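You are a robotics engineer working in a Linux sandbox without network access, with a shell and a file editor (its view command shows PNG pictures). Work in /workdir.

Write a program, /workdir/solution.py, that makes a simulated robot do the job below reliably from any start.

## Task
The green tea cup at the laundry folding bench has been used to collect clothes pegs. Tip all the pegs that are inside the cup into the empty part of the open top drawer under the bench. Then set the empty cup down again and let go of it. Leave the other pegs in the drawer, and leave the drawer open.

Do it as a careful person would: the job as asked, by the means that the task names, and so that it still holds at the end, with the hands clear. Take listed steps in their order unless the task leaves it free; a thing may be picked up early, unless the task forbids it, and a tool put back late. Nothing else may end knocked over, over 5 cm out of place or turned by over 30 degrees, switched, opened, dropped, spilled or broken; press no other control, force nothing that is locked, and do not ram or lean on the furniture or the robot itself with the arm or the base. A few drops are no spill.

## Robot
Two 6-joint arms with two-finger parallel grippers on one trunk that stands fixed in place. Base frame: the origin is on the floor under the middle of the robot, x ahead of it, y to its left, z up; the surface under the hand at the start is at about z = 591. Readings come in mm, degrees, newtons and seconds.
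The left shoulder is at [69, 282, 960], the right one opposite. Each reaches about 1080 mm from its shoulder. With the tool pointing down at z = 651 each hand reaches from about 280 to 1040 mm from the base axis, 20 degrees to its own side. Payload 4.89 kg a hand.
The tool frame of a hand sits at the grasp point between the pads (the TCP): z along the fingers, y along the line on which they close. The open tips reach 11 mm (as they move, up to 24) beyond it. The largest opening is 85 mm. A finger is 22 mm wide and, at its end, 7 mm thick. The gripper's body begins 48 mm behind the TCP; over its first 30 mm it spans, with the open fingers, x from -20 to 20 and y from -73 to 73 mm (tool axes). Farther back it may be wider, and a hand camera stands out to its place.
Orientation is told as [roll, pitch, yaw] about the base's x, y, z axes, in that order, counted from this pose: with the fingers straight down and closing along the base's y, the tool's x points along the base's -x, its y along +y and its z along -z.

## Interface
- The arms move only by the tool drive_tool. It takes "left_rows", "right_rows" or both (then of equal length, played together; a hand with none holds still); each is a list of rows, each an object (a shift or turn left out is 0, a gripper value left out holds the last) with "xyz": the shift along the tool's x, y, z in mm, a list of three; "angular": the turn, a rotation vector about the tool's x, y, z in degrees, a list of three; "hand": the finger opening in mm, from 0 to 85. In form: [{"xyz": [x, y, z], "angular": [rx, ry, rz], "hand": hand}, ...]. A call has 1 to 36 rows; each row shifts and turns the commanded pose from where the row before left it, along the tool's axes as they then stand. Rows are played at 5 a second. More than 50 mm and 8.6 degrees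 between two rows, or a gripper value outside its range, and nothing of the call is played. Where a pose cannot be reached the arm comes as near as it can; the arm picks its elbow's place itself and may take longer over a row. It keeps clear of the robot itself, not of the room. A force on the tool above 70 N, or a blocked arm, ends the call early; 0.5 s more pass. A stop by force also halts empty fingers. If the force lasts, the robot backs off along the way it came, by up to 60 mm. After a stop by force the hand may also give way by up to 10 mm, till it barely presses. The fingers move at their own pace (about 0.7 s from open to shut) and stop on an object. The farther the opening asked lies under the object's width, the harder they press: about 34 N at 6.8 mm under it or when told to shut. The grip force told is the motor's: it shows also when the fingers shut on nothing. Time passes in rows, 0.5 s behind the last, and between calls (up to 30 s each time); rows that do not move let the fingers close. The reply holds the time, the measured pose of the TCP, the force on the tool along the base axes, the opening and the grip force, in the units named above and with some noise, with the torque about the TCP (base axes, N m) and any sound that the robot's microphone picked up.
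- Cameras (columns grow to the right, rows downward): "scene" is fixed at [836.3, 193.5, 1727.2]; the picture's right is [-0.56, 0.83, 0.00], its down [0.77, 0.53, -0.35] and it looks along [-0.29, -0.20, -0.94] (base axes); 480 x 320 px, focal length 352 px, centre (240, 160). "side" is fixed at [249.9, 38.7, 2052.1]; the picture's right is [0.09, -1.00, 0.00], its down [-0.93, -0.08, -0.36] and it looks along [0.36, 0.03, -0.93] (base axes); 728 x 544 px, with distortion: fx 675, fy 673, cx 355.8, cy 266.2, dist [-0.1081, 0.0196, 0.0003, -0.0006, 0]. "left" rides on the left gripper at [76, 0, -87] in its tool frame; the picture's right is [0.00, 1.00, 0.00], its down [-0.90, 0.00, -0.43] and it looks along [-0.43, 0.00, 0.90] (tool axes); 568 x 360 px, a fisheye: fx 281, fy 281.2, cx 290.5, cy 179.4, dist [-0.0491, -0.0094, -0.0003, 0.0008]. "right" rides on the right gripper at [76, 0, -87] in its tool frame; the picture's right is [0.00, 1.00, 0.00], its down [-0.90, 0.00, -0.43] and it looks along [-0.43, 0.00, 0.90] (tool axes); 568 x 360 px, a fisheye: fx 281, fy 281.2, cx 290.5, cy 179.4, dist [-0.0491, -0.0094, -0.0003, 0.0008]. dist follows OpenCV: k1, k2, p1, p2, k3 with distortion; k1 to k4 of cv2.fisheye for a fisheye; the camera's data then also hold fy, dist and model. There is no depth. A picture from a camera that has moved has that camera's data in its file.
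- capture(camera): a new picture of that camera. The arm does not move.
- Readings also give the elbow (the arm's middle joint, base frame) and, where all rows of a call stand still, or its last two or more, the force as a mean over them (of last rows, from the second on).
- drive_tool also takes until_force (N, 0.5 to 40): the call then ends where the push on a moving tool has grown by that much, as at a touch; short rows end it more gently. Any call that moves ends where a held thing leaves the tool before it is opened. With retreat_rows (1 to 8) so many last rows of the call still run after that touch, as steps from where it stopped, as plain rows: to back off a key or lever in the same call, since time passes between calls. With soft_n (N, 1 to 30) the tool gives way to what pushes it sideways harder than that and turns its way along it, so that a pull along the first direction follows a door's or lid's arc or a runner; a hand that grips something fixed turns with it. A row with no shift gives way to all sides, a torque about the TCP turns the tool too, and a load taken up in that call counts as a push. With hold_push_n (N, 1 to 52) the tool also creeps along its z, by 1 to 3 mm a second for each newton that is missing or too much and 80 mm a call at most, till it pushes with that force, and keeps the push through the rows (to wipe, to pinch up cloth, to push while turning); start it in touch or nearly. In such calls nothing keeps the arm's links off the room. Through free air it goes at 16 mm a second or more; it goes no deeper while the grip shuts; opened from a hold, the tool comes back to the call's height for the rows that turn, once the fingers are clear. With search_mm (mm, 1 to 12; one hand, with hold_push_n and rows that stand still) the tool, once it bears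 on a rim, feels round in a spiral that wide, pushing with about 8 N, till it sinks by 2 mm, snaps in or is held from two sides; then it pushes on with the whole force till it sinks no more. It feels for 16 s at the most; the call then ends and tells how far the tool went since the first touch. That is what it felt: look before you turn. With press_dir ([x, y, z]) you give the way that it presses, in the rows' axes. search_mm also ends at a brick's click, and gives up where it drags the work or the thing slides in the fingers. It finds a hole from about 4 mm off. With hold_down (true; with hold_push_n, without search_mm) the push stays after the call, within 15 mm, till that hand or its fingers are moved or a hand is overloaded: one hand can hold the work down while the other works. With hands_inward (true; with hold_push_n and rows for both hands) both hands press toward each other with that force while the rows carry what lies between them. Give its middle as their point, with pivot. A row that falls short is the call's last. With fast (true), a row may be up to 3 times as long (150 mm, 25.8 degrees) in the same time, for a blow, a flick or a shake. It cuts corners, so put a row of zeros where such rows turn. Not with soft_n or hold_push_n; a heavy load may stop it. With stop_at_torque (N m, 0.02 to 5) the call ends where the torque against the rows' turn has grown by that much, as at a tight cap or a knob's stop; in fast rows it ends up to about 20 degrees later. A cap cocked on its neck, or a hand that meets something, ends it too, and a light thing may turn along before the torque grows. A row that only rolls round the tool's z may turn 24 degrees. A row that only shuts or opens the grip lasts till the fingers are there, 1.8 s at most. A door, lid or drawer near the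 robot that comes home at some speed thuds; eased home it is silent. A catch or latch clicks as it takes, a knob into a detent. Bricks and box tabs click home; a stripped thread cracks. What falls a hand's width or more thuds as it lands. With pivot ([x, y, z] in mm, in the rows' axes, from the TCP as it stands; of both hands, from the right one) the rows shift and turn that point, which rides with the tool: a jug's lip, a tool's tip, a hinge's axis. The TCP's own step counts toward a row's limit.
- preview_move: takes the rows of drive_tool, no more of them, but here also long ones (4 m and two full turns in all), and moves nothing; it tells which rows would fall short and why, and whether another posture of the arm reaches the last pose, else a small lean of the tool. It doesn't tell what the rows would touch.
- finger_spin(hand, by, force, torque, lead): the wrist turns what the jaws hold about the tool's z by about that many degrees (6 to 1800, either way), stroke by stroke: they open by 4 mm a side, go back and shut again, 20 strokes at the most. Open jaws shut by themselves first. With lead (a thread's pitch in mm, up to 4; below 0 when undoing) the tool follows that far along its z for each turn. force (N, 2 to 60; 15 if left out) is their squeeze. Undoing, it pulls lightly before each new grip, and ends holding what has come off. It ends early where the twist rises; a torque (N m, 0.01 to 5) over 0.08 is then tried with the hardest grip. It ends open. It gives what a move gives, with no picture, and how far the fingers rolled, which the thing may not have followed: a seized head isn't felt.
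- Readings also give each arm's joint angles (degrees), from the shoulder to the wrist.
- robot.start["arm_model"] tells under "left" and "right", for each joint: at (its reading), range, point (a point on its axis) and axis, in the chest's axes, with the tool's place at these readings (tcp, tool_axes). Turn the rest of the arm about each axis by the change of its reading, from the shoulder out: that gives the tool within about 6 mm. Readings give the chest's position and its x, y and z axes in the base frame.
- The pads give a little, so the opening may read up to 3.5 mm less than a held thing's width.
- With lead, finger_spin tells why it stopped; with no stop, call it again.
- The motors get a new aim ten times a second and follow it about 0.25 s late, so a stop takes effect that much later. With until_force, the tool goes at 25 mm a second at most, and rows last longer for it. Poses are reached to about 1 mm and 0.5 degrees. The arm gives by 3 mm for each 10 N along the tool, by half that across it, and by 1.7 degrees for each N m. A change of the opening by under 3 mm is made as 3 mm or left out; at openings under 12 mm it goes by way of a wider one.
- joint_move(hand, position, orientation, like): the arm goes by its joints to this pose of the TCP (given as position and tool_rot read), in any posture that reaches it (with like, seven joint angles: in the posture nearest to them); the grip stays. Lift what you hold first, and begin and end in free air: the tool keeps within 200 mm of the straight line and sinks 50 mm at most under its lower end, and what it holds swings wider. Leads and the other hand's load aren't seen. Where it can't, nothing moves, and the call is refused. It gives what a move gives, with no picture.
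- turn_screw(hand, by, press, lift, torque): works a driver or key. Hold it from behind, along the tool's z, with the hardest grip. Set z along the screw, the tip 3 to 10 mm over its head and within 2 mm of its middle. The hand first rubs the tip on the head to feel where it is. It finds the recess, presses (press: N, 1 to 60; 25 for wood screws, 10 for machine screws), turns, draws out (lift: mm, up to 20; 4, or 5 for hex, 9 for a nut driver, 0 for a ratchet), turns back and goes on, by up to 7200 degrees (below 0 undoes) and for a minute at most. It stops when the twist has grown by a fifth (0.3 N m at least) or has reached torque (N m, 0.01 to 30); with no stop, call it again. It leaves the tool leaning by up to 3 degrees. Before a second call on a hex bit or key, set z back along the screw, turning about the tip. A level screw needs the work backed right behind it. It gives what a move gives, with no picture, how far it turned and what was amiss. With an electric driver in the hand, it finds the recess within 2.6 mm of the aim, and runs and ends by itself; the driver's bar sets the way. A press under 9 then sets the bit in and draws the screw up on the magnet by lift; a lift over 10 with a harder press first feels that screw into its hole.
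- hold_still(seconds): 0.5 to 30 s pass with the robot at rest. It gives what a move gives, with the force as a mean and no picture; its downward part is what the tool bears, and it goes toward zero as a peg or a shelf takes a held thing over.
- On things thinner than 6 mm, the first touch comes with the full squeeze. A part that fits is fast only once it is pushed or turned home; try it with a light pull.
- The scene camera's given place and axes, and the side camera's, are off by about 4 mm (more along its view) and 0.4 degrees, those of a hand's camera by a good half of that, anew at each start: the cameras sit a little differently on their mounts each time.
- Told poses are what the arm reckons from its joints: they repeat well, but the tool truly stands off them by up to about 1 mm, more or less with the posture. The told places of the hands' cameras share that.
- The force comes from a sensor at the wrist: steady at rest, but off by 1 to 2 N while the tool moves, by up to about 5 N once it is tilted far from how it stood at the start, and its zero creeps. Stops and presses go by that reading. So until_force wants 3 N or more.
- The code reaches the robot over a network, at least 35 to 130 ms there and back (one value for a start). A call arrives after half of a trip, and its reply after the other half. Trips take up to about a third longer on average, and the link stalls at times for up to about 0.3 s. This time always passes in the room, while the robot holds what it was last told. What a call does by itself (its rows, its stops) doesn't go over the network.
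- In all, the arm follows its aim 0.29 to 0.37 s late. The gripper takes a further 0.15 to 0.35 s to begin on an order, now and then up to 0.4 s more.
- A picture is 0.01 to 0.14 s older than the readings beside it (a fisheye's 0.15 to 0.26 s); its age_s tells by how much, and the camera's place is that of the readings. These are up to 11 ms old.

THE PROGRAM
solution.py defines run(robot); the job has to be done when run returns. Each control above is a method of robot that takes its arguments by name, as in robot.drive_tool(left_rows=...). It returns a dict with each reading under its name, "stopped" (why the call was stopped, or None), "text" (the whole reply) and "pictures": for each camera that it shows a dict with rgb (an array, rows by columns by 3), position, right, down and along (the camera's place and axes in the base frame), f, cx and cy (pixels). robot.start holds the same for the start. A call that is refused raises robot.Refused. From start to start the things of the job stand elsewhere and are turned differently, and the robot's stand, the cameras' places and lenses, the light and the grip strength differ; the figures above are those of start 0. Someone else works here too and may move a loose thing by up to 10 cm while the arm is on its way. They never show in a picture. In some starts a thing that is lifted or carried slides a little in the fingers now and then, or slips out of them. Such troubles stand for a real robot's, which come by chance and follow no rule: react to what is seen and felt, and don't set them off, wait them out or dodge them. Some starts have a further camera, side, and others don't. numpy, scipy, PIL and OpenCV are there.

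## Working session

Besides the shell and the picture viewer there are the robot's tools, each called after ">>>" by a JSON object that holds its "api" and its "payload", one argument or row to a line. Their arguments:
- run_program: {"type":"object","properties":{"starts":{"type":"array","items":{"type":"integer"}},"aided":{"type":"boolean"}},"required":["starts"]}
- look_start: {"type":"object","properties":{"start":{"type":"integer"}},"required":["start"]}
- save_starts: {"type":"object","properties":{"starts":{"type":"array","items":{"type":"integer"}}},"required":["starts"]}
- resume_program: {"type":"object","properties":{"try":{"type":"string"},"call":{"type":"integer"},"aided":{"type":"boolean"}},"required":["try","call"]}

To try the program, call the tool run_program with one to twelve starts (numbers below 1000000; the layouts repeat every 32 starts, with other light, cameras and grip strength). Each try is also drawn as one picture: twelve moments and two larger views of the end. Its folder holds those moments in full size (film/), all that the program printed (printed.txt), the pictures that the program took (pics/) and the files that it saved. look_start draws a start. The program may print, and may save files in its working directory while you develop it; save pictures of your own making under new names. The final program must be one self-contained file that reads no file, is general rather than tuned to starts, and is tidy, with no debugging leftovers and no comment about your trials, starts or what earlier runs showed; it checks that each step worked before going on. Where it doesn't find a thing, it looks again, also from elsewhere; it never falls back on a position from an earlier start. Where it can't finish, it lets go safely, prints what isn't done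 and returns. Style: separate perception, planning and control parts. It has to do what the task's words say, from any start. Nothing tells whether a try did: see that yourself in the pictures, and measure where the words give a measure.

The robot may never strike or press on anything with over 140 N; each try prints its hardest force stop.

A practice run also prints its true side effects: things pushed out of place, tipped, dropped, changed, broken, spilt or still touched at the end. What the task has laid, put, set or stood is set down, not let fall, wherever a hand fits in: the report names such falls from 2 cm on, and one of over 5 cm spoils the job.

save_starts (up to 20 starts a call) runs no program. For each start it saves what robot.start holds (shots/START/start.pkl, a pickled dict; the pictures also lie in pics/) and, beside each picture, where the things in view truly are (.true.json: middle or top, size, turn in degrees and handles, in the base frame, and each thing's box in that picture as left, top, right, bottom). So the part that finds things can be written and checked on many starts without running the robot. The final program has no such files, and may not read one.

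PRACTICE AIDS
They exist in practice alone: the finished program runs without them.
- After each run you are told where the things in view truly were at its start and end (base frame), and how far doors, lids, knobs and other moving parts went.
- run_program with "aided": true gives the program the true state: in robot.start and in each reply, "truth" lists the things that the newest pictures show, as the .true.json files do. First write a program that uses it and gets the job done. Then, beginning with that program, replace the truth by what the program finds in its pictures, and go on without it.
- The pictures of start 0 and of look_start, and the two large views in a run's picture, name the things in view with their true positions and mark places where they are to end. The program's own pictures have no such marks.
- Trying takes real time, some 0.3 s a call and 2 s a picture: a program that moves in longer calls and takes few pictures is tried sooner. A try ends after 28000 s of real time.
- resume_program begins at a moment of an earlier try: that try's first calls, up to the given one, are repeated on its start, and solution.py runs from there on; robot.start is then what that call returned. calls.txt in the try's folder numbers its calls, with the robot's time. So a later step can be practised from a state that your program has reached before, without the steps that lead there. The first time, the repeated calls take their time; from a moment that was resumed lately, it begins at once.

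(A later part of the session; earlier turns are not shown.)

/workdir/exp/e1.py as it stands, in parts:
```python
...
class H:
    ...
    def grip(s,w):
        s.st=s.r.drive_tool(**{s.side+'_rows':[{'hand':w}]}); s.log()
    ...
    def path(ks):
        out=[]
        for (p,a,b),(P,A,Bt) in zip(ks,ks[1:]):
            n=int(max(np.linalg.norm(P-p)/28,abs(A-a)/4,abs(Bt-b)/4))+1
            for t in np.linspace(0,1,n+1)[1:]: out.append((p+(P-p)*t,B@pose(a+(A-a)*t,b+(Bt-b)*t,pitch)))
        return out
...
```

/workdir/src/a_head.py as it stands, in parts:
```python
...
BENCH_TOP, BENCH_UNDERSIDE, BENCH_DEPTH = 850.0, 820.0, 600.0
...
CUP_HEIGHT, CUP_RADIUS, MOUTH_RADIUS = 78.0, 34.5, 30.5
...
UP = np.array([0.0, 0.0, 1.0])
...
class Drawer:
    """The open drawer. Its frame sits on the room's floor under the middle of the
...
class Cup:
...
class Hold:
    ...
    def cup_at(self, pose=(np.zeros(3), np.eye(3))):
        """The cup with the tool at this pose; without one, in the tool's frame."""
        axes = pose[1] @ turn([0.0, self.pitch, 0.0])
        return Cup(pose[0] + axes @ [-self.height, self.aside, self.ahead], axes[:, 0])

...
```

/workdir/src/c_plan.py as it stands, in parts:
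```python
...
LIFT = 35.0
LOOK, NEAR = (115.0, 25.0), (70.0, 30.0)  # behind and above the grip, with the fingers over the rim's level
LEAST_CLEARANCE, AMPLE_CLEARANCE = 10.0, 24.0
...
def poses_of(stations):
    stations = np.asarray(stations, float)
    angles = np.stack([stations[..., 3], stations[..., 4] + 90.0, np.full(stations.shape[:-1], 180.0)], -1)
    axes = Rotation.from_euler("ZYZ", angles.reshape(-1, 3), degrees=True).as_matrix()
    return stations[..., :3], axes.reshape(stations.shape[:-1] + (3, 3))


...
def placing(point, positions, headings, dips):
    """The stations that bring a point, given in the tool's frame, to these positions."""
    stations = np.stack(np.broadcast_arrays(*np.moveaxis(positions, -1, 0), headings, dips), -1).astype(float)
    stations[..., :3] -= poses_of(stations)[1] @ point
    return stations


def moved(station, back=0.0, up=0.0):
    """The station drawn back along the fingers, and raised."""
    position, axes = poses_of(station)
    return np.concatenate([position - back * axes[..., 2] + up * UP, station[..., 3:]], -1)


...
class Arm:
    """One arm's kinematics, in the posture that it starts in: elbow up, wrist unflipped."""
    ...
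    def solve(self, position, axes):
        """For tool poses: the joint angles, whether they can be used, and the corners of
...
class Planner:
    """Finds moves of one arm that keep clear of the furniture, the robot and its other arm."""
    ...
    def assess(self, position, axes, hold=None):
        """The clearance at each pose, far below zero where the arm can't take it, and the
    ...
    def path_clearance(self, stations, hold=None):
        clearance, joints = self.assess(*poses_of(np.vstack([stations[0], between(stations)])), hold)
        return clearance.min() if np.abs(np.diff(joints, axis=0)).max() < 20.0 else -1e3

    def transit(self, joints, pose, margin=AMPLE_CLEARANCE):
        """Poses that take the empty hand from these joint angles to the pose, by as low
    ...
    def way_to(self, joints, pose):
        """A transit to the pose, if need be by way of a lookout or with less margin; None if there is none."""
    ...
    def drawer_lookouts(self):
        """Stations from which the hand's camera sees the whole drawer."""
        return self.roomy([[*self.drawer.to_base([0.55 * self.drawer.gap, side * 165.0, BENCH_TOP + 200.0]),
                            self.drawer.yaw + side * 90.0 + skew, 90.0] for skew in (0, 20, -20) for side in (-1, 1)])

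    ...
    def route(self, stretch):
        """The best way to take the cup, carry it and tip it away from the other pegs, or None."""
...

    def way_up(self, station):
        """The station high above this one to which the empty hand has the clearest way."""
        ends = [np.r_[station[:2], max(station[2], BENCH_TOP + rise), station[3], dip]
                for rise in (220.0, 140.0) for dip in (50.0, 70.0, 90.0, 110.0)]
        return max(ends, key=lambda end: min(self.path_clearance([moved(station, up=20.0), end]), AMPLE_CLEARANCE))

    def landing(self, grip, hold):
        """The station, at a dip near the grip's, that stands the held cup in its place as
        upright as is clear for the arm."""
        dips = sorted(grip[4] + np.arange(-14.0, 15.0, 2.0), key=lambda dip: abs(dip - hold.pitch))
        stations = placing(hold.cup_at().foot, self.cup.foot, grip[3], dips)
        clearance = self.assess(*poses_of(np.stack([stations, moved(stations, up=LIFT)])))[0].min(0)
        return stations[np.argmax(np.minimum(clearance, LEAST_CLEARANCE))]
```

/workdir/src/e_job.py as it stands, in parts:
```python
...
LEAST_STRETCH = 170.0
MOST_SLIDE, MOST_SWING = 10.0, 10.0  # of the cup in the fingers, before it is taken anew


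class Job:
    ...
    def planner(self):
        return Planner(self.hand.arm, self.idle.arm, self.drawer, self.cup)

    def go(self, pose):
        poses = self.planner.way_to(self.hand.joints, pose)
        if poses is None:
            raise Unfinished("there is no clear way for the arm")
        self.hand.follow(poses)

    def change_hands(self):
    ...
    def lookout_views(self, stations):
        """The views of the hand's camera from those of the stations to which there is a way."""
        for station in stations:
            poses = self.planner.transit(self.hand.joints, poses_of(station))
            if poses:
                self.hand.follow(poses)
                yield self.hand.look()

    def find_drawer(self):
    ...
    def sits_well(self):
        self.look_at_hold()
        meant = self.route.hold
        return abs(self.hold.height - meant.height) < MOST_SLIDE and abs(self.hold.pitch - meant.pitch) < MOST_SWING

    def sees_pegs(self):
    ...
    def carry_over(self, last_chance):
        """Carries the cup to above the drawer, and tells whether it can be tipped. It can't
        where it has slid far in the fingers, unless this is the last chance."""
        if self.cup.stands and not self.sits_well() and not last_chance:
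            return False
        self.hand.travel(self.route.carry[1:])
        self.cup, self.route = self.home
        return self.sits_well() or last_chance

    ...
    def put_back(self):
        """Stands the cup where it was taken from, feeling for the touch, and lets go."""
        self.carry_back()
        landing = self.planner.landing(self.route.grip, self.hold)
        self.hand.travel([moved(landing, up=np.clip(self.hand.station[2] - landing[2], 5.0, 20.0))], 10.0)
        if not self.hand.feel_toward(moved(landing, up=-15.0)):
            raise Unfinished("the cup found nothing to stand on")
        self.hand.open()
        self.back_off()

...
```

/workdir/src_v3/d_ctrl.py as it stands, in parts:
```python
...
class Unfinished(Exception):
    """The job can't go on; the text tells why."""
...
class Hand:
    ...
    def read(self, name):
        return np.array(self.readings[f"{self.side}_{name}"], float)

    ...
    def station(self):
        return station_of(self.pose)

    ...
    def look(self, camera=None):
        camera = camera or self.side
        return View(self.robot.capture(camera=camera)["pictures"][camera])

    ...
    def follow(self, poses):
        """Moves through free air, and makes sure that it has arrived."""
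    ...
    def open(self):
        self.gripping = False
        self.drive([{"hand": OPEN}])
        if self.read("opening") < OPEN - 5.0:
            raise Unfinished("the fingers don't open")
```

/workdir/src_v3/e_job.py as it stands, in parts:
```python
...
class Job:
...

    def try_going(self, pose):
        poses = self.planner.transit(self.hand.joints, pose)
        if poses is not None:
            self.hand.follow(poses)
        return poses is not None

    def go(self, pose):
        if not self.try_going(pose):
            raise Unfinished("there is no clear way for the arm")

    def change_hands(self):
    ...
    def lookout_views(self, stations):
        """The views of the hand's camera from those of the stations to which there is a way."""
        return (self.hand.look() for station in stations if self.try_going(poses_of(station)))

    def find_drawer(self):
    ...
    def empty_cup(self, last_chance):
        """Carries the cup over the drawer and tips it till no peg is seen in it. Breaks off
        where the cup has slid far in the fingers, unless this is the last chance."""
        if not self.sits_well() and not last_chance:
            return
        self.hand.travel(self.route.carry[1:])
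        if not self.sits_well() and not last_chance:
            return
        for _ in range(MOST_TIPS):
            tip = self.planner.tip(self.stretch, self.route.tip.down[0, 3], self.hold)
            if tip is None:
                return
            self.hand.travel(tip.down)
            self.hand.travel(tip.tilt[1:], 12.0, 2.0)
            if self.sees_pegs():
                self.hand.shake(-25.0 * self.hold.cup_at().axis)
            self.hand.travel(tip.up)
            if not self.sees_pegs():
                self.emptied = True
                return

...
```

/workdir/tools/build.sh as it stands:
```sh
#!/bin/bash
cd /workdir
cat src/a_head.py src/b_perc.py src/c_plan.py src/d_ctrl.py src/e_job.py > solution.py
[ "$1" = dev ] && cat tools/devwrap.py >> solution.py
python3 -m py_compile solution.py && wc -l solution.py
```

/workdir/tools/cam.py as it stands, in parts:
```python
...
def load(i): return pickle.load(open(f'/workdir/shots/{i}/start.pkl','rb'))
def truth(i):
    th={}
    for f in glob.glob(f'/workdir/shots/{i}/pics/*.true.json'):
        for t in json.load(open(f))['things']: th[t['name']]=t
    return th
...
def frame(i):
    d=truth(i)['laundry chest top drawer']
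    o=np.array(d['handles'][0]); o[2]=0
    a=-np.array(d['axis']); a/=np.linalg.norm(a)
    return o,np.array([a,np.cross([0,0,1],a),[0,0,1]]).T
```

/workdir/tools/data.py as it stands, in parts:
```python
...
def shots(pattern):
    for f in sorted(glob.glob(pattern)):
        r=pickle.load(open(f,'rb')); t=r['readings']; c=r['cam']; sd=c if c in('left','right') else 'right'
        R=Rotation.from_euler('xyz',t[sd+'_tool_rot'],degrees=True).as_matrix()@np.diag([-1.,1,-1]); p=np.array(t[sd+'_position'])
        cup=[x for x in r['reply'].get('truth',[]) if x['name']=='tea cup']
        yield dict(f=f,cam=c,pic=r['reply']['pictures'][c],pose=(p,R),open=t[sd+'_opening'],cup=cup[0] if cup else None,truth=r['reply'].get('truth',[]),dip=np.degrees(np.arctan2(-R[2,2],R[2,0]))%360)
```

```bash
cd /workdir && echo == 22; tail -n 8 runs/027_start22/log.txt | cut -c1-200; echo == 17; sed -n 22,52p runs/027_start17/log.txt | cut -c1-230; python3 - <<'EOF'
import sys; sys.path.insert(0,'tools'); import data
for r in ('027_start17','027_start4','025_start22','025_start16','026_start11','023_start6'):
    print(r)
    for s in list(data.shots(f'runs/{r}/0*_right.pkl'))[4:10]:
        print('  ',s['f'][-13:-10],s['open'],s['cup'] and (s['cup']['centre'],s['cup'].get('tilt')),[x['centre'] for x in s['truth'] if x['name']=='clothes peg' and x['centre'][2]>700])
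EOF
```

```text
== 22
  [34] drive_tool t=84.1 4 right [822.2, -66.6, 914.7] F [0.2, 1.4, -1.3] open 62.9 42.3  
  [35] drive_tool t=86.3 14 right [822.0, -66.6, 897.8] F [0.4, 1.8, 0.5] open 62.9 41.7 stopped in row 8 (right hand): the force on the tool changed by as much as was asked; the commanded pose now li
  [36] hold_still t=87.4 0 right [822.0, -66.6, 897.8] F [0.6, 1.7, 0.5] open 62.9 41.8  
  [37] drive_tool t=88.6 1 right [822.0, -66.6, 897.8] F [0.4, 1.6, 0.4] open 85.3 0.1  
  [38] drive_tool t=91.5 11 right [726.1, -24.1, 969.8] F [0.2, 2.7, 0.7] open 85.3 0.2  
  [39] capture right [([828.0, -69.0, 889.0], 0)]
search_cup [830.1 -70.4 889. ] [  0.   0. 100.]
fit_cup [831.7 -71.2 887.9] [  0.   0. 100.] [80.]
== 17
  [11] drive_tool t=29.9 5 right [524.9, -545.2, 954.0] F [1.9, 0.9, 0.0] open 85.2 0.1  
  [12] drive_tool t=30.8 1 right [525.1, -545.4, 954.2] F [1.4, 0.9, -0.2] open 85.2 0.1  
  [13] drive_tool t=33.3 9 right [524.5, -546.0, 1069.8] F [0.8, 0.6, -0.4] open 85.2 0.1  
  [14] capture right [([549.0, -494.0, 881.0], 88)]
search_cup [ 550.3 -494.7  882. ] [ 0.  99.8  7. ]
fit_cup [ 551.5 -494.4  878.5] [-1.4 99.7  7. ] [95.]
rescue grip [ 551.4 -487.5  880.5   90.8  106. ] carry 6
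  [15] drive_tool t=41.5 36 right [548.0, -492.8, 1032.4] F [0.4, -0.4, 0.1] open 85.2 0.0  
  [16] drive_tool t=47.0 24 right [550.0, -456.3, 1015.9] F [0.1, 0.3, 0.3] open 85.2 0.2  
  [17] capture right [([549.0, -494.0, 881.0], 88)]
search_cup [ 548.  -495.7  882. ] [ 0.  99.8  7. ]
fit_cup [ 548.1 -495.9  881.5] [-2.3 99.7  7. ] [90.]
rescue grip [ 548.  -489.   883.5   91.3  106. ] carry 6
  [18] drive_tool t=49.2 6 right [547.9, -469.4, 980.6] F [0.2, 0.4, -0.1] open 85.2 0.1  
  [19] capture right [([549.0, -494.0, 881.0], 88)]
fit_cup [ 548.4 -494.8  882.2] [-1.2 99.7  7. ] [77. 83.]
  [20] drive_tool t=57.1 35 right [548.2, -487.5, 883.4] F [0.6, 0.7, -0.1] open 85.2 0.1  
  [21] capture right [([549.0, -494.0, 881.0], 88)]
fit_cup [ 548.9 -493.6  881.8] [-7.4 99.5  7. ] [68.]
reach_round_cup True
  [22] drive_tool t=59.2 1 right [548.3, -487.4, 883.5] F [0.1, 0.3, 2.7] open 65.6 22.4  
  [23] drive_tool t=62.3 8 right [548.1, -487.2, 928.9] F [0.3, 0.2, 0.5] open 58.0 22.3  
  [24] drive_tool t=64.3 36 right [434.7, -428.4, 955.5] F [0.1, 0.0, 0.3] open 4.8 0.0 stopped in row 7 (right hand): the held thing left the tool; the commanded pose is now the measured one ['heard: thud']
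  [25] hold_still t=65.4 0 right [434.7, -428.5, 955.4] F [0.3, -0.2, 0.2] open 0.0 18.0  
  [26] drive_tool t=67.0 1 right [434.7, -428.5, 955.4] F [0.0, -0.1, 0.2] open 85.2 0.1  
  [27] drive_tool t=69.7 10 right [434.5, -428.1, 1070.5] F [0.0, -0.9, 0.9] open 85.2 0.0  
  [28] capture right [([343.0, -445.0, 630.0], 180)]
  [29] drive_tool t=77.7 36 right [384.7, -466.4, 1048.2] F [-0.1, -0.1, 0.2] open 85.2 0.0  
  [30] drive_tool t=80.0 8 right [379.2, -474.5, 1049.4] F [0.0, 0.1, 0.2] open 85.2 0.0  
  [31] capture right [([343.0, -445.0, 630.0], 180)]
  [32] drive_tool t=82.8 10 right [377.5, -474.8, 1050.3] F [0.3, -0.2, -0.1] open 85.2 0.0  
027_start17
   014 85.2 ([549.0, -494.0, 881.0], 88) [[553.0, -442.0, 858.0], [557.0, -442.0, 858.0]]
   017 85.2 ([549.0, -494.0, 881.0], 88) [[553.0, -442.0, 858.0], [557.0, -442.0, 858.0]]
   019 85.2 ([549.0, -494.0, 881.0], 88) [[553.0, -442.0, 858.0], [557.0, -442.0, 858.0]]
   021 85.2 ([549.0, -494.0, 881.0], 88) [[553.0, -442.0, 858.0], [557.0, -442.0, 858.0]]
   028 85.2 ([343.0, -445.0, 630.0], 180) [[542.0, -372.0, 855.0], [548.0, -372.0, 856.0]]
   031 85.2 ([343.0, -445.0, 630.0], 180) [[542.0, -372.0, 855.0], [548.0, -372.0, 856.0]]
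027_start4
   015 84.8 ([795.0, -39.0, 881.0], 88) [[759.0, -15.0, 860.0], [760.0, -12.0, 860.0]]
   018 84.8 ([795.0, -39.0, 881.0], 88) [[759.0, -15.0, 860.0], [760.0, -12.0, 860.0]]
   020 84.8 ([795.0, -39.0, 881.0], 88) [[759.0, -15.0, 860.0], [760.0, -12.0, 860.0]]
   022 84.8 ([795.0, -39.0, 881.0], 88) [[759.0, -15.0, 860.0], [760.0, -12.0, 860.0]]
   027 65.5 ([558.0, -123.0, 976.0], 63) [[742.0, -51.0, 855.0], [748.0, -50.0, 856.0]]
   031 65.5 ([572.0, -133.0, 740.0], 144) []
025_start22
   014 84.7 ([845.0, -1.0, 881.0], 88) [[819.0, 50.0, 866.0], [819.0, 50.0, 870.0]]
   016 84.7 ([845.0, -1.0, 881.0], 88) [[819.0, 50.0, 866.0], [819.0, 50.0, 870.0]]
   019 84.7 ([845.0, -1.0, 881.0], 88) [[819.0, 50.0, 866.0], [819.0, 50.0, 870.0]]
   021 84.7 ([845.0, -1.0, 881.0], 88) [[819.0, 50.0, 866.0], [819.0, 50.0, 870.0]]
   023 84.7 ([845.0, -1.0, 881.0], 88) [[819.0, 50.0, 866.0], [819.0, 50.0, 870.0]]
   028 66.4 ([593.0, -84.0, 962.0], 63) [[793.0, 58.0, 861.0], [790.0, 59.0, 861.0]]
025_start16
   015 84.6 ([807.0, -4.0, 882.0], 87) []
   018 84.6 ([807.0, -4.0, 882.0], 87) [[694.0, 73.0, 855.0], [692.0, 69.0, 856.0]]
   020 84.6 ([807.0, -4.0, 882.0], 87) [[694.0, 73.0, 855.0], [692.0, 69.0, 856.0]]
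   022 84.6 ([807.0, -4.0, 882.0], 87) [[694.0, 73.0, 855.0], [692.0, 69.0, 856.0]]
   027 63.6 ([615.0, -66.0, 965.0], 63) [[694.0, 73.0, 855.0], [692.0, 69.0, 856.0]]
   031 63.6 ([639.0, -59.0, 741.0], 143) []
026_start11
   015 85.1 ([808.0, 15.0, 881.0], 88) [[787.0, 28.0, 859.0], [789.0, 32.0, 859.0]]
   018 85.1 ([808.0, 15.0, 881.0], 88) [[787.0, 28.0, 859.0], [789.0, 32.0, 859.0]]
   020 85.1 ([808.0, 15.0, 881.0], 88) [[787.0, 28.0, 859.0], [789.0, 32.0, 859.0]]
   022 85.1 ([808.0, 15.0, 881.0], 88) [[787.0, 28.0, 859.0], [789.0, 32.0, 859.0]]
023_start6
   014 85.1 ([571.0, -474.0, 881.0], 88) [[558.0, -398.0, 861.0], [558.0, -398.0, 865.0]]
   017 85.1 ([571.0, -474.0, 881.0], 88) [[558.0, -398.0, 861.0], [558.0, -398.0, 865.0]]
   019 85.1 ([571.0, -474.0, 881.0], 88) [[558.0, -398.0, 861.0], [558.0, -398.0, 865.0]]
   021 85.1 ([571.0, -474.0, 881.0], 88) [[558.0, -398.0, 861.0], [558.0, -398.0, 865.0]]
   026 65.5 ([382.0, -385.0, 974.0], 64) [[558.0, -398.0, 861.0], [558.0, -397.0, 865.0]]
   030 65.5 ([360.0, -402.0, 729.0], 139) [[558.0, -398.0, 861.0], [558.0, -397.0, 865.0]]
```

View /workdir/runs/027_start17/film.png

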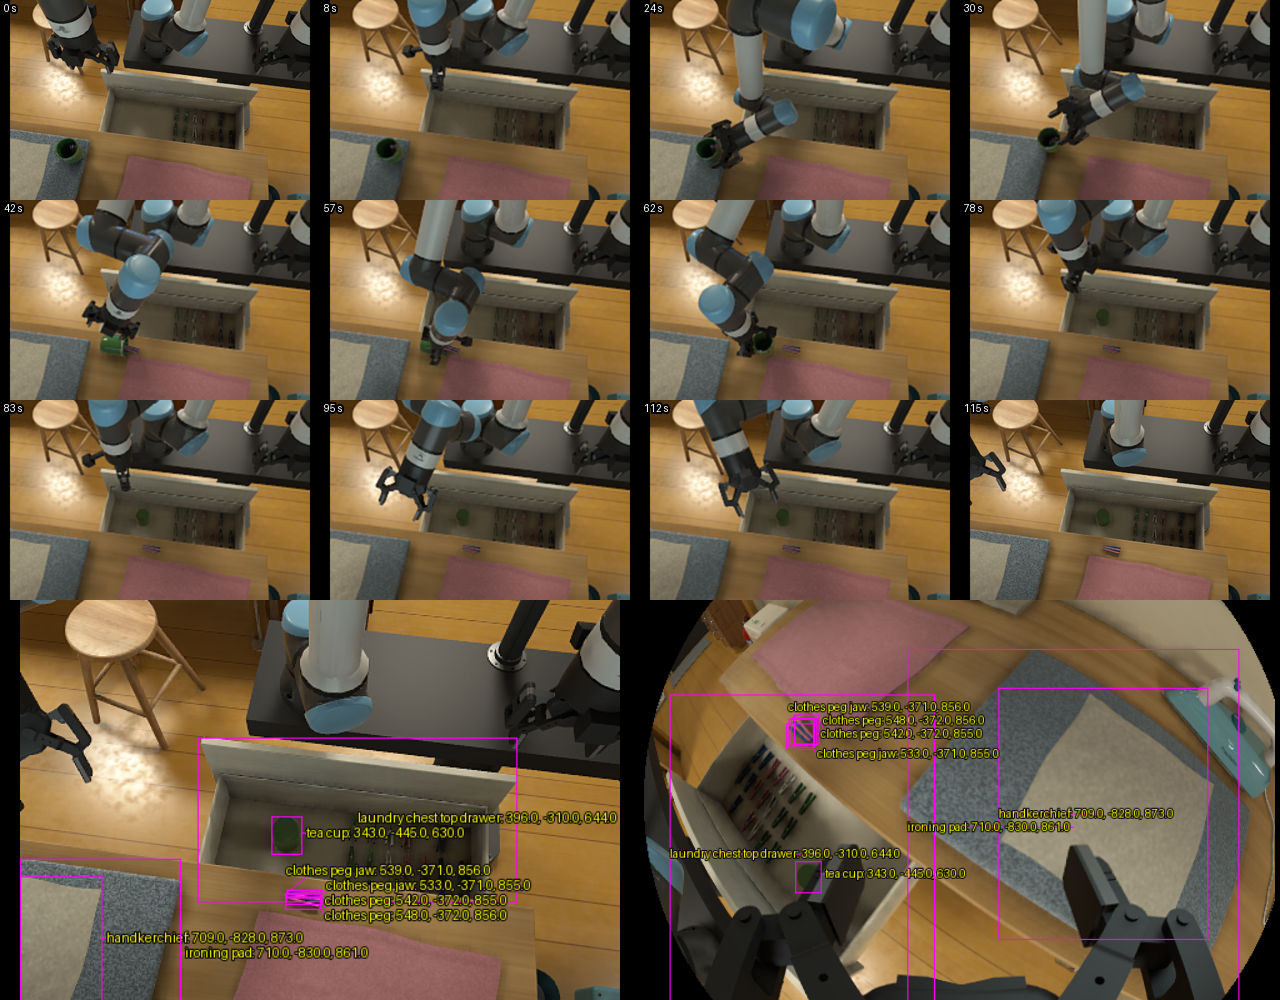

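```bash
cd /workdir && python3 - <<'EOF'
import glob,re,numpy as np
allv=[]
for f in sorted(glob.glob('runs/0*/log.txt')):
    seq=[]
    for l in open(f):
        m=re.search(r'\[(\d+)\] (drive_tool|hold_still) t=.* open ([\d.]+) ([\d.]+)',l)
        if m: seq.append((int(m[1]),float(m[3]),float(m[4])))
    held=[(n,o,g) for n,o,g in seq if 45<o<76 and g>5]
    allv+=[o for _,o,_ in held]
    low=[(n,o) for n,o,g in held if o<61]
    if low: print(f,low,[o for _,o,_ in held])
print(len(allv),np.percentile(allv,[0,1,5,50,95,100]))
EOF
cat > tools/t58.py <<'EOF'
# is the first drawer lookout reached directly, from the start and from the back-off pose?
import sys,time,os,pickle; sys.path.insert(0,'tools'); sys.path.insert(0,'/workdir')
from cam import load,truth,frame
exec(open('src/a_head.py').read()+open('src/b_perc.py').read()+open('src/c_plan.py').read())
for i in map(int,sys.argv[1:]):
    s=load(i); o,B=frame(i); p=o+28*B[:,0]; d=Drawer(p[0],p[1],np.degrees(np.arctan2(B[1,0],B[0,0])),274.)
    cup=Cup(np.array(truth(i)['tea cup']['centre'])-39*UP,UP); A,O=Arm(s,'right'),Arm(s,'left')
    P=Planner(A,O,d,cup); r=P.route((-272,5)); L=P.drawer_lookouts(); line='%2d'%i
    for j in (A.home,A.solve(*poses_of(moved(r.grip,*LOOK)))[0]):
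        line+=' '+''.join('#' if P.transit(j,poses_of(x)) else 'v' if P.way_to(j,poses_of(x)) else '.' for x in L)
    print(line,end=' |',flush=True)
EOF
time (OMP_NUM_THREADS=1 python3 tools/t58.py $(seq 0 15) > /tmp/a.txt & OMP_NUM_THREADS=1 python3 tools/t58.py $(seq 16 31) > /tmp/b.txt; wait); cat /tmp/a.txt /tmp/b.txt
```

```text
runs/015_start16/log.txt [(15, 49.5)] [65.1, 65.1, 65.1, 65.1, 49.5]
runs/027_start17/log.txt [(23, 58.0)] [65.3, 65.3, 65.6, 58.0]
923 [49.5   62.022 62.4   64.4   66.    66.8  ]
 0 ###### ###### | 1 ###### #v#v#v | 2 ###### ###### | 3 ###### #v#v#v | 4 ###### #v#v#v | 5 ###### #v#v#v | 6 ### ### | 7 ### ### | 8 ###### #v#v#v | 9 ### ### |10 ### ### |11 ### ### |12 ###### #v#v#v |13 ### ### |14 ###### ###### |15 ###### #v#v#v |16 ### ### |17 ### ### |18 ###### #####v |19 ### ### |20 ### ### |21 ### ### |22 ###### #v#v#v |23 ### ### |24 ### ### |25 ###### ###### |26 ###### #v#v#v |27 ### ### |28 ###### ###### |29 ### ### |30 ### ### |31 ###### #v#v#v |
real	0m25.346s
user	0m48.406s
sys	0m0.424s
```

```bash
cd /workdir && python3 - <<'EOF'
p='src/c_plan.py'; s=open(p).read()
old=s[s.index("    def way_up(self, station):"):]
new='''    def way_up(self, station):
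        """The station high above this one to which the empty hand has the clearest way; without any, this one."""
        ends = [np.r_[station[:2], max(station[2], BENCH_TOP + rise), station[3], dip]
                for rise in (220.0, 140.0) for dip in (50.0, 70.0, 90.0, 110.0)]
        clearances = [min(self.path_clearance([moved(station, up=20.0), end]), AMPLE_CLEARANCE) for end in ends]
        return ends[np.argmax(clearances)] if max(clearances) > 0.0 else station

    def landing(self, grip, hold):
        """The station that puts the held cup back as it was. Where it stood, the dip is
        changed a little from the grip's, to have it as upright as is clear for the arm."""
        if not self.cup.stands:
            return grip
        dips = sorted(grip[4] + np.arange(-14.0, 15.0, 2.0), key=lambda dip: abs(dip - hold.pitch))
        stations = placing(hold.cup_at().foot, self.cup.foot, grip[3], dips)
        clearance = self.assess(*poses_of(np.stack([stations, moved(stations, up=LIFT)])))[0].min(0)
        return stations[np.argmax(np.minimum(clearance, LEAST_CLEARANCE))]


'''
print(repr(old[-30:]))
s=s.replace(old,new); open(p,'w').write(s)

p='src/e_job.py'; s=open(p).read()
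s=s.replace('''    def go(self, pose):
        poses = self.planner.way_to(self.hand.joints, pose)
        if poses is None:
            raise Unfinished("there is no clear way for the arm")
        self.hand.follow(poses)
''','''    def try_going(self, pose):
        poses = self.planner.way_to(self.hand.joints, pose)
        if poses is not None:
            self.hand.follow(poses)
        return poses is not None

    def go(self, pose):
        if not self.try_going(pose):
            raise Unfinished("there is no clear way for the arm")
''')
s=s.replace('''        for station in stations:
            poses = self.planner.transit(self.hand.joints, poses_of(station))
            if poses:
                self.hand.follow(poses)
                yield self.hand.look()
''','''        return (self.hand.look() for station in stations if self.try_going(poses_of(station)))
''')
s=s.replace('''MOST_SLIDE, MOST_SWING = 10.0, 10.0  # of the cup in the fingers, before it is taken anew
''','''MOST_SLIDE, MOST_SWING = 10.0, 10.0  # of the cup in the fingers, before it is taken anew
FULL_GRIP = 1.75 * CUP_RADIUS  # at less of an opening it has slid to the fingertips
''')
s=s.replace('''        return abs(self.hold.height - meant.height) < MOST_SLIDE and abs(self.hold.pitch - meant.pitch) < MOST_SWING
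''','''        return (abs(self.hold.height - meant.height) < MOST_SLIDE and abs(self.hold.pitch - meant.pitch) < MOST_SWING
                and self.hand.read("opening") > FULL_GRIP)
''')
s=s.replace("        if self.cup.stands and not self.sits_well() and not last_chance:","        if not self.sits_well() and not last_chance:")
s=s.replace('''"""Stands the cup where it was taken from, feeling for the touch, and lets go."""''','''"""Sets the cup down in its place, feeling for the touch, and lets go."""''')
open(p,'w').write(s)
EOF
tail -c 200 src/c_plan.py | cat -A | tail -4; python3 tools/fbuild.py 17=drop0.7 22=drop0.75 1=drop0.8 13=drop0.8
```

```text
'earance, LEAST_CLEARANCE))]\n\n\n'
        clearance = self.assess(*poses_of(np.stack([stations, moved(stations, up=LIFT)])))[0].min(0)$
        return stations[np.argmax(np.minimum(clearance, LEAST_CLEARANCE))]$
$
$
1298 solution.py
```

>>> {"api": "run_program", "payload": {
  "starts": [17,22,1,13],
  "aided": true
}}

```text
start 17: the program ran to its end; ended at 134 s after 60 calls; force stops 0; side effects: none; picture: runs/028_start17/film.png
truly, at the start (base frame, mm): tea cup middle [597.0, -618.0, 911.0], turned -81.0 degrees; laundry chest top drawer middle [396.0, -310.0, 644.0], slid to 300.0 (shut 0.0, open 420.0); clothes peg middle [588.0, -610.0, 908.0], turned -66.0 degrees; clothes peg middle [586.0, -606.0, 907.0], turned -66.0 degrees; clothes peg jaw middle [590.0, -613.0, 910.0], turned to 5.9 degrees (shut 0.0, open 17.0); clothes peg jaw middle [592.0, -618.0, 911.0], turned to 5.8 degrees (shut 0.0, open 17.0)
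truly, at the end (base frame, mm): tea cup middle [578.0, -603.0, 911.0], turned -96.0 degrees; laundry chest top drawer middle [396.0, -310.0, 644.0], slid to 300.0 (shut 0.0, open 420.0); clothes peg middle [360.0, -496.0, 596.0], turned 146.0 degrees; clothes peg middle [365.0, -498.0, 597.0], turned 143.0 degrees
truly, parts that move: laundry chest top drawer slides from 0 (shut) to 420 (open) mm: 300 at the start, 300 to 300 on the way, 300 at the end; clothes peg jaw turns from 0 (shut) to 17 (open) degrees: 5.9 at the start, 5.9 to 5.9 on the way, 5.9 at the end; clothes peg jaw turns from 0 (shut) to 17 (open) degrees: 5.8 at the start, 5.8 to 5.8 on the way, 5.8 at the end; clothes peg jaw turns from 0 (shut) to 17 (open) degrees: 5.8 at the start, 5.8 to 5.8 on the way, 5.8 at the end; clothes peg jaw turns from 0 (shut) to 17 (open) degrees: 6 at the start, 6 to 6 on the way, 6 at the end; clothes peg jaw turns from 0 (shut) to 17 (open) degrees: 6 at the start, 6 to 6 on the way, 6 at the end; clothes peg jaw turns from 0 (shut) to 17 (open) degrees: 6.2 at the start, 6.2 to 6.2 on the way, 6.2 at the end; clothes peg jaw turns from 0 (shut) to 17 (open) degrees: 5.8 at the start, 5.8 to 5.8 on the way, 5.8 at the end
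FAULT drop0.7
Done: the pegs are in the drawer and the empty cup stands on the bench.
grip grip 17/44 25/90 REGRIP 24/89 grip 17/46 21/47 24/48 empty 28/45 empty 24/37 133.9

start 22: the program ran to its end; ended at 98 s after 41 calls; force stops 0; side effects: none; picture: runs/028_start22/film.png
truly, at the start (base frame, mm): tea cup middle [967.0, -54.0, 911.0], turned -11.0 degrees; laundry chest top drawer middle [535.0, -45.0, 644.0], slid to 300.0 (shut 0.0, open 420.0); clothes peg middle [977.0, -56.0, 908.0], turned 71.0 degrees; clothes peg middle [975.0, -61.0, 908.0], turned 71.0 degrees; hand towel middle [729.0, 233.0, 853.0], its own corners [[705.0, 490.0, 854.0], [483.0, 287.0, 853.0], [751.0, -14.0, 854.0], [974.0, 190.0, 854.0]], 100% lying open
truly, at the end (base frame, mm): tea cup middle [847.0, -67.0, 889.0], turned -22.0 degrees; laundry chest top drawer middle [535.0, -45.0, 644.0], slid to 300.0 (shut 0.0, open 420.0); clothes peg middle [598.0, -151.0, 596.0], turned 54.0 degrees; clothes peg middle [595.0, -156.0, 596.0], turned 51.0 degrees; hand towel middle [729.0, 233.0, 853.0], its own corners [[705.0, 490.0, 854.0], [483.0, 287.0, 853.0], [751.0, -14.0, 854.0], [974.0, 190.0, 854.0]], 100% lying open
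truly, parts that move: laundry chest top drawer slides from 0 (shut) to 420 (open) mm: 300 at the start, 300 to 300 on the way, 300 at the end; clothes peg jaw turns from 0 (shut) to 17 (open) degrees: 5.7 at the start, 5.7 to 5.7 on the way, 5.7 at the end; clothes peg jaw turns from 0 (shut) to 17 (open) degrees: 5.6 at the start, 5.6 to 5.6 on the way, 5.6 at the end; iron heat dial turns from 0 (shut) to 270 (open) degrees: 0 at the start, 0 to 0 on the way, 0 at the end; clothes peg jaw turns from 0 (shut) to 17 (open) degrees: 5.7 at the start, 5.7 to 5.7 on the way, 5.7 at the end; clothes peg jaw turns from 0 (shut) to 17 (open) degrees: 5.6 at the start, 5.6 to 5.6 on the way, 5.6 at the end; clothes peg jaw turns from 0 (shut) to 17 (open) degrees: 5.7 at the start, 5.7 to 5.7 on the way, 5.7 at the end; clothes peg jaw turns from 0 (shut) to 17 (open) degrees: 5.6 at the start, 5.6 to 5.6 on the way, 5.6 at the end
FAULT drop0.75
Done: the pegs are in the drawer and the empty cup stands on the bench.
grip grip 25/44 22/44 20/48 empty 21/44 empty 23/43 97.7

start 1: the program ran to its end; ended at 111 s after 43 calls; force stops 0; side effects: none; picture: runs/028_start1/film.png
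truly, at the start (base frame, mm): tea cup middle [990.0, -69.0, 911.0], turned 61.0 degrees; laundry chest top drawer middle [535.0, -45.0, 644.0], slid to 300.0 (shut 0.0, open 420.0); clothes peg middle [987.0, -70.0, 908.0], turned 113.0 degrees; clothes peg middle [989.0, -75.0, 908.0], turned 113.0 degrees; hand towel middle [729.0, 233.0, 853.0], its own corners [[705.0, 490.0, 854.0], [483.0, 287.0, 853.0], [751.0, -14.0, 854.0], [974.0, 190.0, 854.0]], 100% lying open
truly, at the end (base frame, mm): tea cup middle [992.0, -71.0, 911.0], turned -138.0 degrees; laundry chest top drawer middle [535.0, -45.0, 644.0], slid to 300.0 (shut 0.0, open 420.0); clothes peg middle [607.0, -160.0, 596.0], turned -134.0 degrees; clothes peg middle [611.0, -158.0, 596.0], turned -132.0 degrees; hand towel middle [729.0, 233.0, 853.0], its own corners [[705.0, 490.0, 854.0], [483.0, 287.0, 853.0], [751.0, -14.0, 854.0], [974.0, 190.0, 854.0]], 100% lying open
truly, parts that move: laundry chest top drawer slides from 0 (shut) to 420 (open) mm: 300 at the start, 300 to 300 on the way, 300 at the end; clothes peg jaw turns from 0 (shut) to 17 (open) degrees: 5.6 at the start, 5.5 to 5.6 on the way, 5.5 at the end; clothes peg jaw turns from 0 (shut) to 17 (open) degrees: 5.6 at the start, 5.6 to 5.6 on the way, 5.6 at the end; clothes peg jaw turns from 0 (shut) to 17 (open) degrees: 5.7 at the start, 5.7 to 5.7 on the way, 5.7 at the end; iron heat dial turns from 0 (shut) to 270 (open) degrees: 0 at the start, 0 to 0 on the way, 0 at the end; clothes peg jaw turns from 0 (shut) to 17 (open) degrees: 5.6 at the start, 5.6 to 5.6 on the way, 5.6 at the end; clothes peg jaw turns from 0 (shut) to 17 (open) degrees: 5.7 at the start, 5.7 to 5.7 on the way, 5.7 at the end;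 clothes peg jaw turns from 0 (shut) to 17 (open) degrees: 5.6 at the start, 5.6 to 5.6 on the way, 5.6 at the end
FAULT drop0.8
Done: the pegs are in the drawer and the empty cup stands on the bench.
grip rescue rescue grip 24/44 24/45 33/43 empty 36/41 empty 35/37 111.2

start 13: the program ran to its end; ended at 111 s after 42 calls; force stops 0; side effects: none; picture: runs/028_start13/film.png
truly, at the start (base frame, mm): tea cup middle [1008.0, -47.0, 911.0], turned 10.0 degrees; laundry chest top drawer middle [570.0, -10.0, 644.0], slid to 300.0 (shut 0.0, open 420.0); clothes peg middle [1013.0, -53.0, 907.0], turned 41.0 degrees; clothes peg middle [1009.0, -56.0, 907.0], turned 39.0 degrees; hand towel middle [764.0, 268.0, 853.0], its own corners [[740.0, 526.0, 854.0], [518.0, 322.0, 853.0], [787.0, 22.0, 854.0], [1009.0, 225.0, 854.0]], 100% lying open
truly, at the end (base frame, mm): tea cup middle [1011.0, -46.0, 911.0], turned -176.0 degrees; laundry chest top drawer middle [570.0, -10.0, 644.0], slid to 300.0 (shut 0.0, open 420.0); clothes peg middle [666.0, -117.0, 621.0], turned -170.0 degrees; clothes peg middle [671.0, -116.0, 621.0], turned -170.0 degrees; hand towel middle [764.0, 268.0, 853.0], its own corners [[740.0, 526.0, 854.0], [518.0, 322.0, 853.0], [787.0, 22.0, 854.0], [1009.0, 225.0, 854.0]], 100% lying open; clothes peg jaw middle [657.0, -118.0, 622.0], turned to 5.5 degrees (shut 0.0, open 17.0); clothes peg jaw middle [662.0, -117.0, 621.0], turned to 5.7 degrees (shut 0.0, open 17.0)
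truly, parts that move: laundry chest top drawer slides from 0 (shut) to 420 (open) mm: 300 at the start, 300 to 300 on the way, 300 at the end; clothes peg jaw turns from 0 (shut) to 17 (open) degrees: 5.7 at the start, 5.7 to 5.7 on the way, 5.7 at the end; clothes peg jaw turns from 0 (shut) to 17 (open) degrees: 5.6 at the start, 5.6 to 5.6 on the way, 5.6 at the end; iron heat dial turns from 0 (shut) to 270 (open) degrees: 0 at the start, 0 to 0 on the way, 0 at the end; clothes peg jaw turns from 0 (shut) to 17 (open) degrees: 5.7 at the start, 5.7 to 5.7 on the way, 5.7 at the end; clothes peg jaw turns from 0 (shut) to 17 (open) degrees: 5.6 at the start, 5.6 to 5.6 on the way, 5.6 at the end; clothes peg jaw turns from 0 (shut) to 17 (open) degrees: 5.7 at the start, 5.7 to 5.7 on the way, 5.7 at the end; clothes peg jaw turns from 0 (shut) to 17 (open) degrees: 5.6 at the start, 5.6 to 5.6 on the way, 5.6 at the end
FAULT drop0.8
Done: the pegs are in the drawer and the empty cup stands on the bench.
grip rescue rescue grip 25/49 25/49 23/52 empty 25/48 empty 25/48 110.8
```

```bash
cd /workdir && tools/build.sh && awk 'length>120{print FILENAME": "FNR": "length}' solution.py; python3 -m pyflakes solution.py 2>&1 | head; python3 - <<'EOF'
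import ast,re,collections
src=open('/workdir/solution.py').read(); t=ast.parse(src)
names=collections.Counter(re.findall(r'[A-Za-z_]\w*',src))
defs=[n.name for n in ast.walk(t) if isinstance(n,(ast.FunctionDef,ast.ClassDef))]+[x.id for n in t.body if isinstance(n,ast.Assign) for tg in n.targets for x in ast.walk(tg) if isinstance(x,ast.Name)]
print('unused:',[d for d in defs if names[d]<2 and not d.startswith('__')])
print([l for l in src.split('\n') if re.search(r'open\(["\']|pickle|truth|_log|FAULT|TODO',l)])
EOF
grep -n "#" solution.py | cut -c1-150; md5sum solution.py; rm -rf src_v4; cp -r src src_v4; cp solution.py solution_v4.py
```

```text
1245 solution.py
python3.13: No module named pyflakes
unused: ['run']
[]
16:# The chest of drawers; heights are above the room's floor.
22:# The cup's outside as (height above its foot, radius), and its mouth.
25:GRIP_HEIGHT = 46.0  # above the cup's foot: the middle of its straight wall
26:LYING_TILT, LYING_HEIGHT = 86.0, 32.0  # of its axis and of its middle when it rests on that wall
28:# The hand and the wrist as balls (x, y, z, radius) in the tool's frame.
42:# ---------------------------------------------------------------- geometry
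93:    gap: float  # from the front's outer face to the bench's edge
108:    foot: np.ndarray  # the middle of its underside
109:    axis: np.ndarray  # from the foot toward the mouth
134:    pitch: float  # the fingers' angle below level when the cup is upright
135:    height: float = GRIP_HEIGHT  # of the TCP above the cup's foot
136:    ahead: float = 1.5  # how far the cup's axis lies beyond the TCP
137:    aside: float = 0.0  # and how far along the jaws' line
150:# ---------------------------------------------------------------- perception
152:CLEAR_OUTLINE = 0.45  # the share of a thing's outline that has to be found
153:SURE_OUTLINE = 0.57  # and of the cup's, to be sure of how it rests
154:FAR_OVERLAP, CLOSE_OVERLAP = 0.6, 0.72  # that a green patch must have with the cup's shape, by the view's distance
156:# The ways in which the cup may rest, each as the height of its middle and its axis: at first it
157:# stands on the bench or on something flat there; once out of the hand, it may also lie or be in the drawer.
431:    if cup.stands and cup.foot[2] < BENCH_TOP:  # one view tells the direction better than the distance
493:# ---------------------------------------------------------------- planning
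494:# A station is [x, y, z, heading, dip]: the TCP, the compass direction of the fingers and
495:# their angle below level. The jaws close level, and the camera is on top at small dips.
496:# The cup is gripped at a dip called the pitch, so that its tilt is dip minus pitch.
499:LOOK, NEAR = (115.0, 25.0), (70.0, 30.0)  # behind and above the grip, with the fingers over the rim's level
502:SAFE_TILTS = np.array([62.0, 70.0])  # at these the pegs stay in the cup
503:LOW_TILTS = np.array([80.0, 98.0, 114.0, 122.0, 130.0, 138.0, 145.0])  # taken just over the drawer's floor
504:LIP_RETREATS = np.array([0.0, 0.0, 0.0, 10.0, 28.0, 40.0, 40.0])  # meanwhile, so that pegs leaning on it fall flat
506:PEG_SLIDE = 10.0  # how far beyond the lip's first place the pegs come to rest
549:    FOLDS = (18.0, 146.0)  # of the fifth joint; outside of them the wrist is nearly singular or near the fingers
641:    down: np.ndarray  # stations from above the drawer down to its floor
642:    tilt: np.ndarray  # stations from there on, as the cup tilts
654:    grip: np.ndarray  # the station at which the cup is taken
655:    carry: list  # stations from the lifted cup to above the drawer
674:        if cup is not None and cup.stands:  # whatever it stands on may spread out around it
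754:        # Joints near their stops count as a tight place.
859:# ---------------------------------------------------------------- control
966:# ---------------------------------------------------------------- the job
970:MOST_SLIDE, MOST_SWING = 10.0, 10.0  # of the cup in the fingers, before it is taken anew
971:FULL_GRIP = 1.75 * CUP_RADIUS  # at less of an opening it has slid to the fingertips
982:        self.home = None  # the cup as it last stood, and the route from there
1003:    # Looking
1076:    # Taking the cup
1139:    # Tipping
1165:    # Putting the cup back
1203:    # The whole
1241:    except Exception as reason:  # whatever went wrong, the hand mustn't be left holding the cup
e4475274481f28ffe1bdb95a803d64d1  solution.py
```

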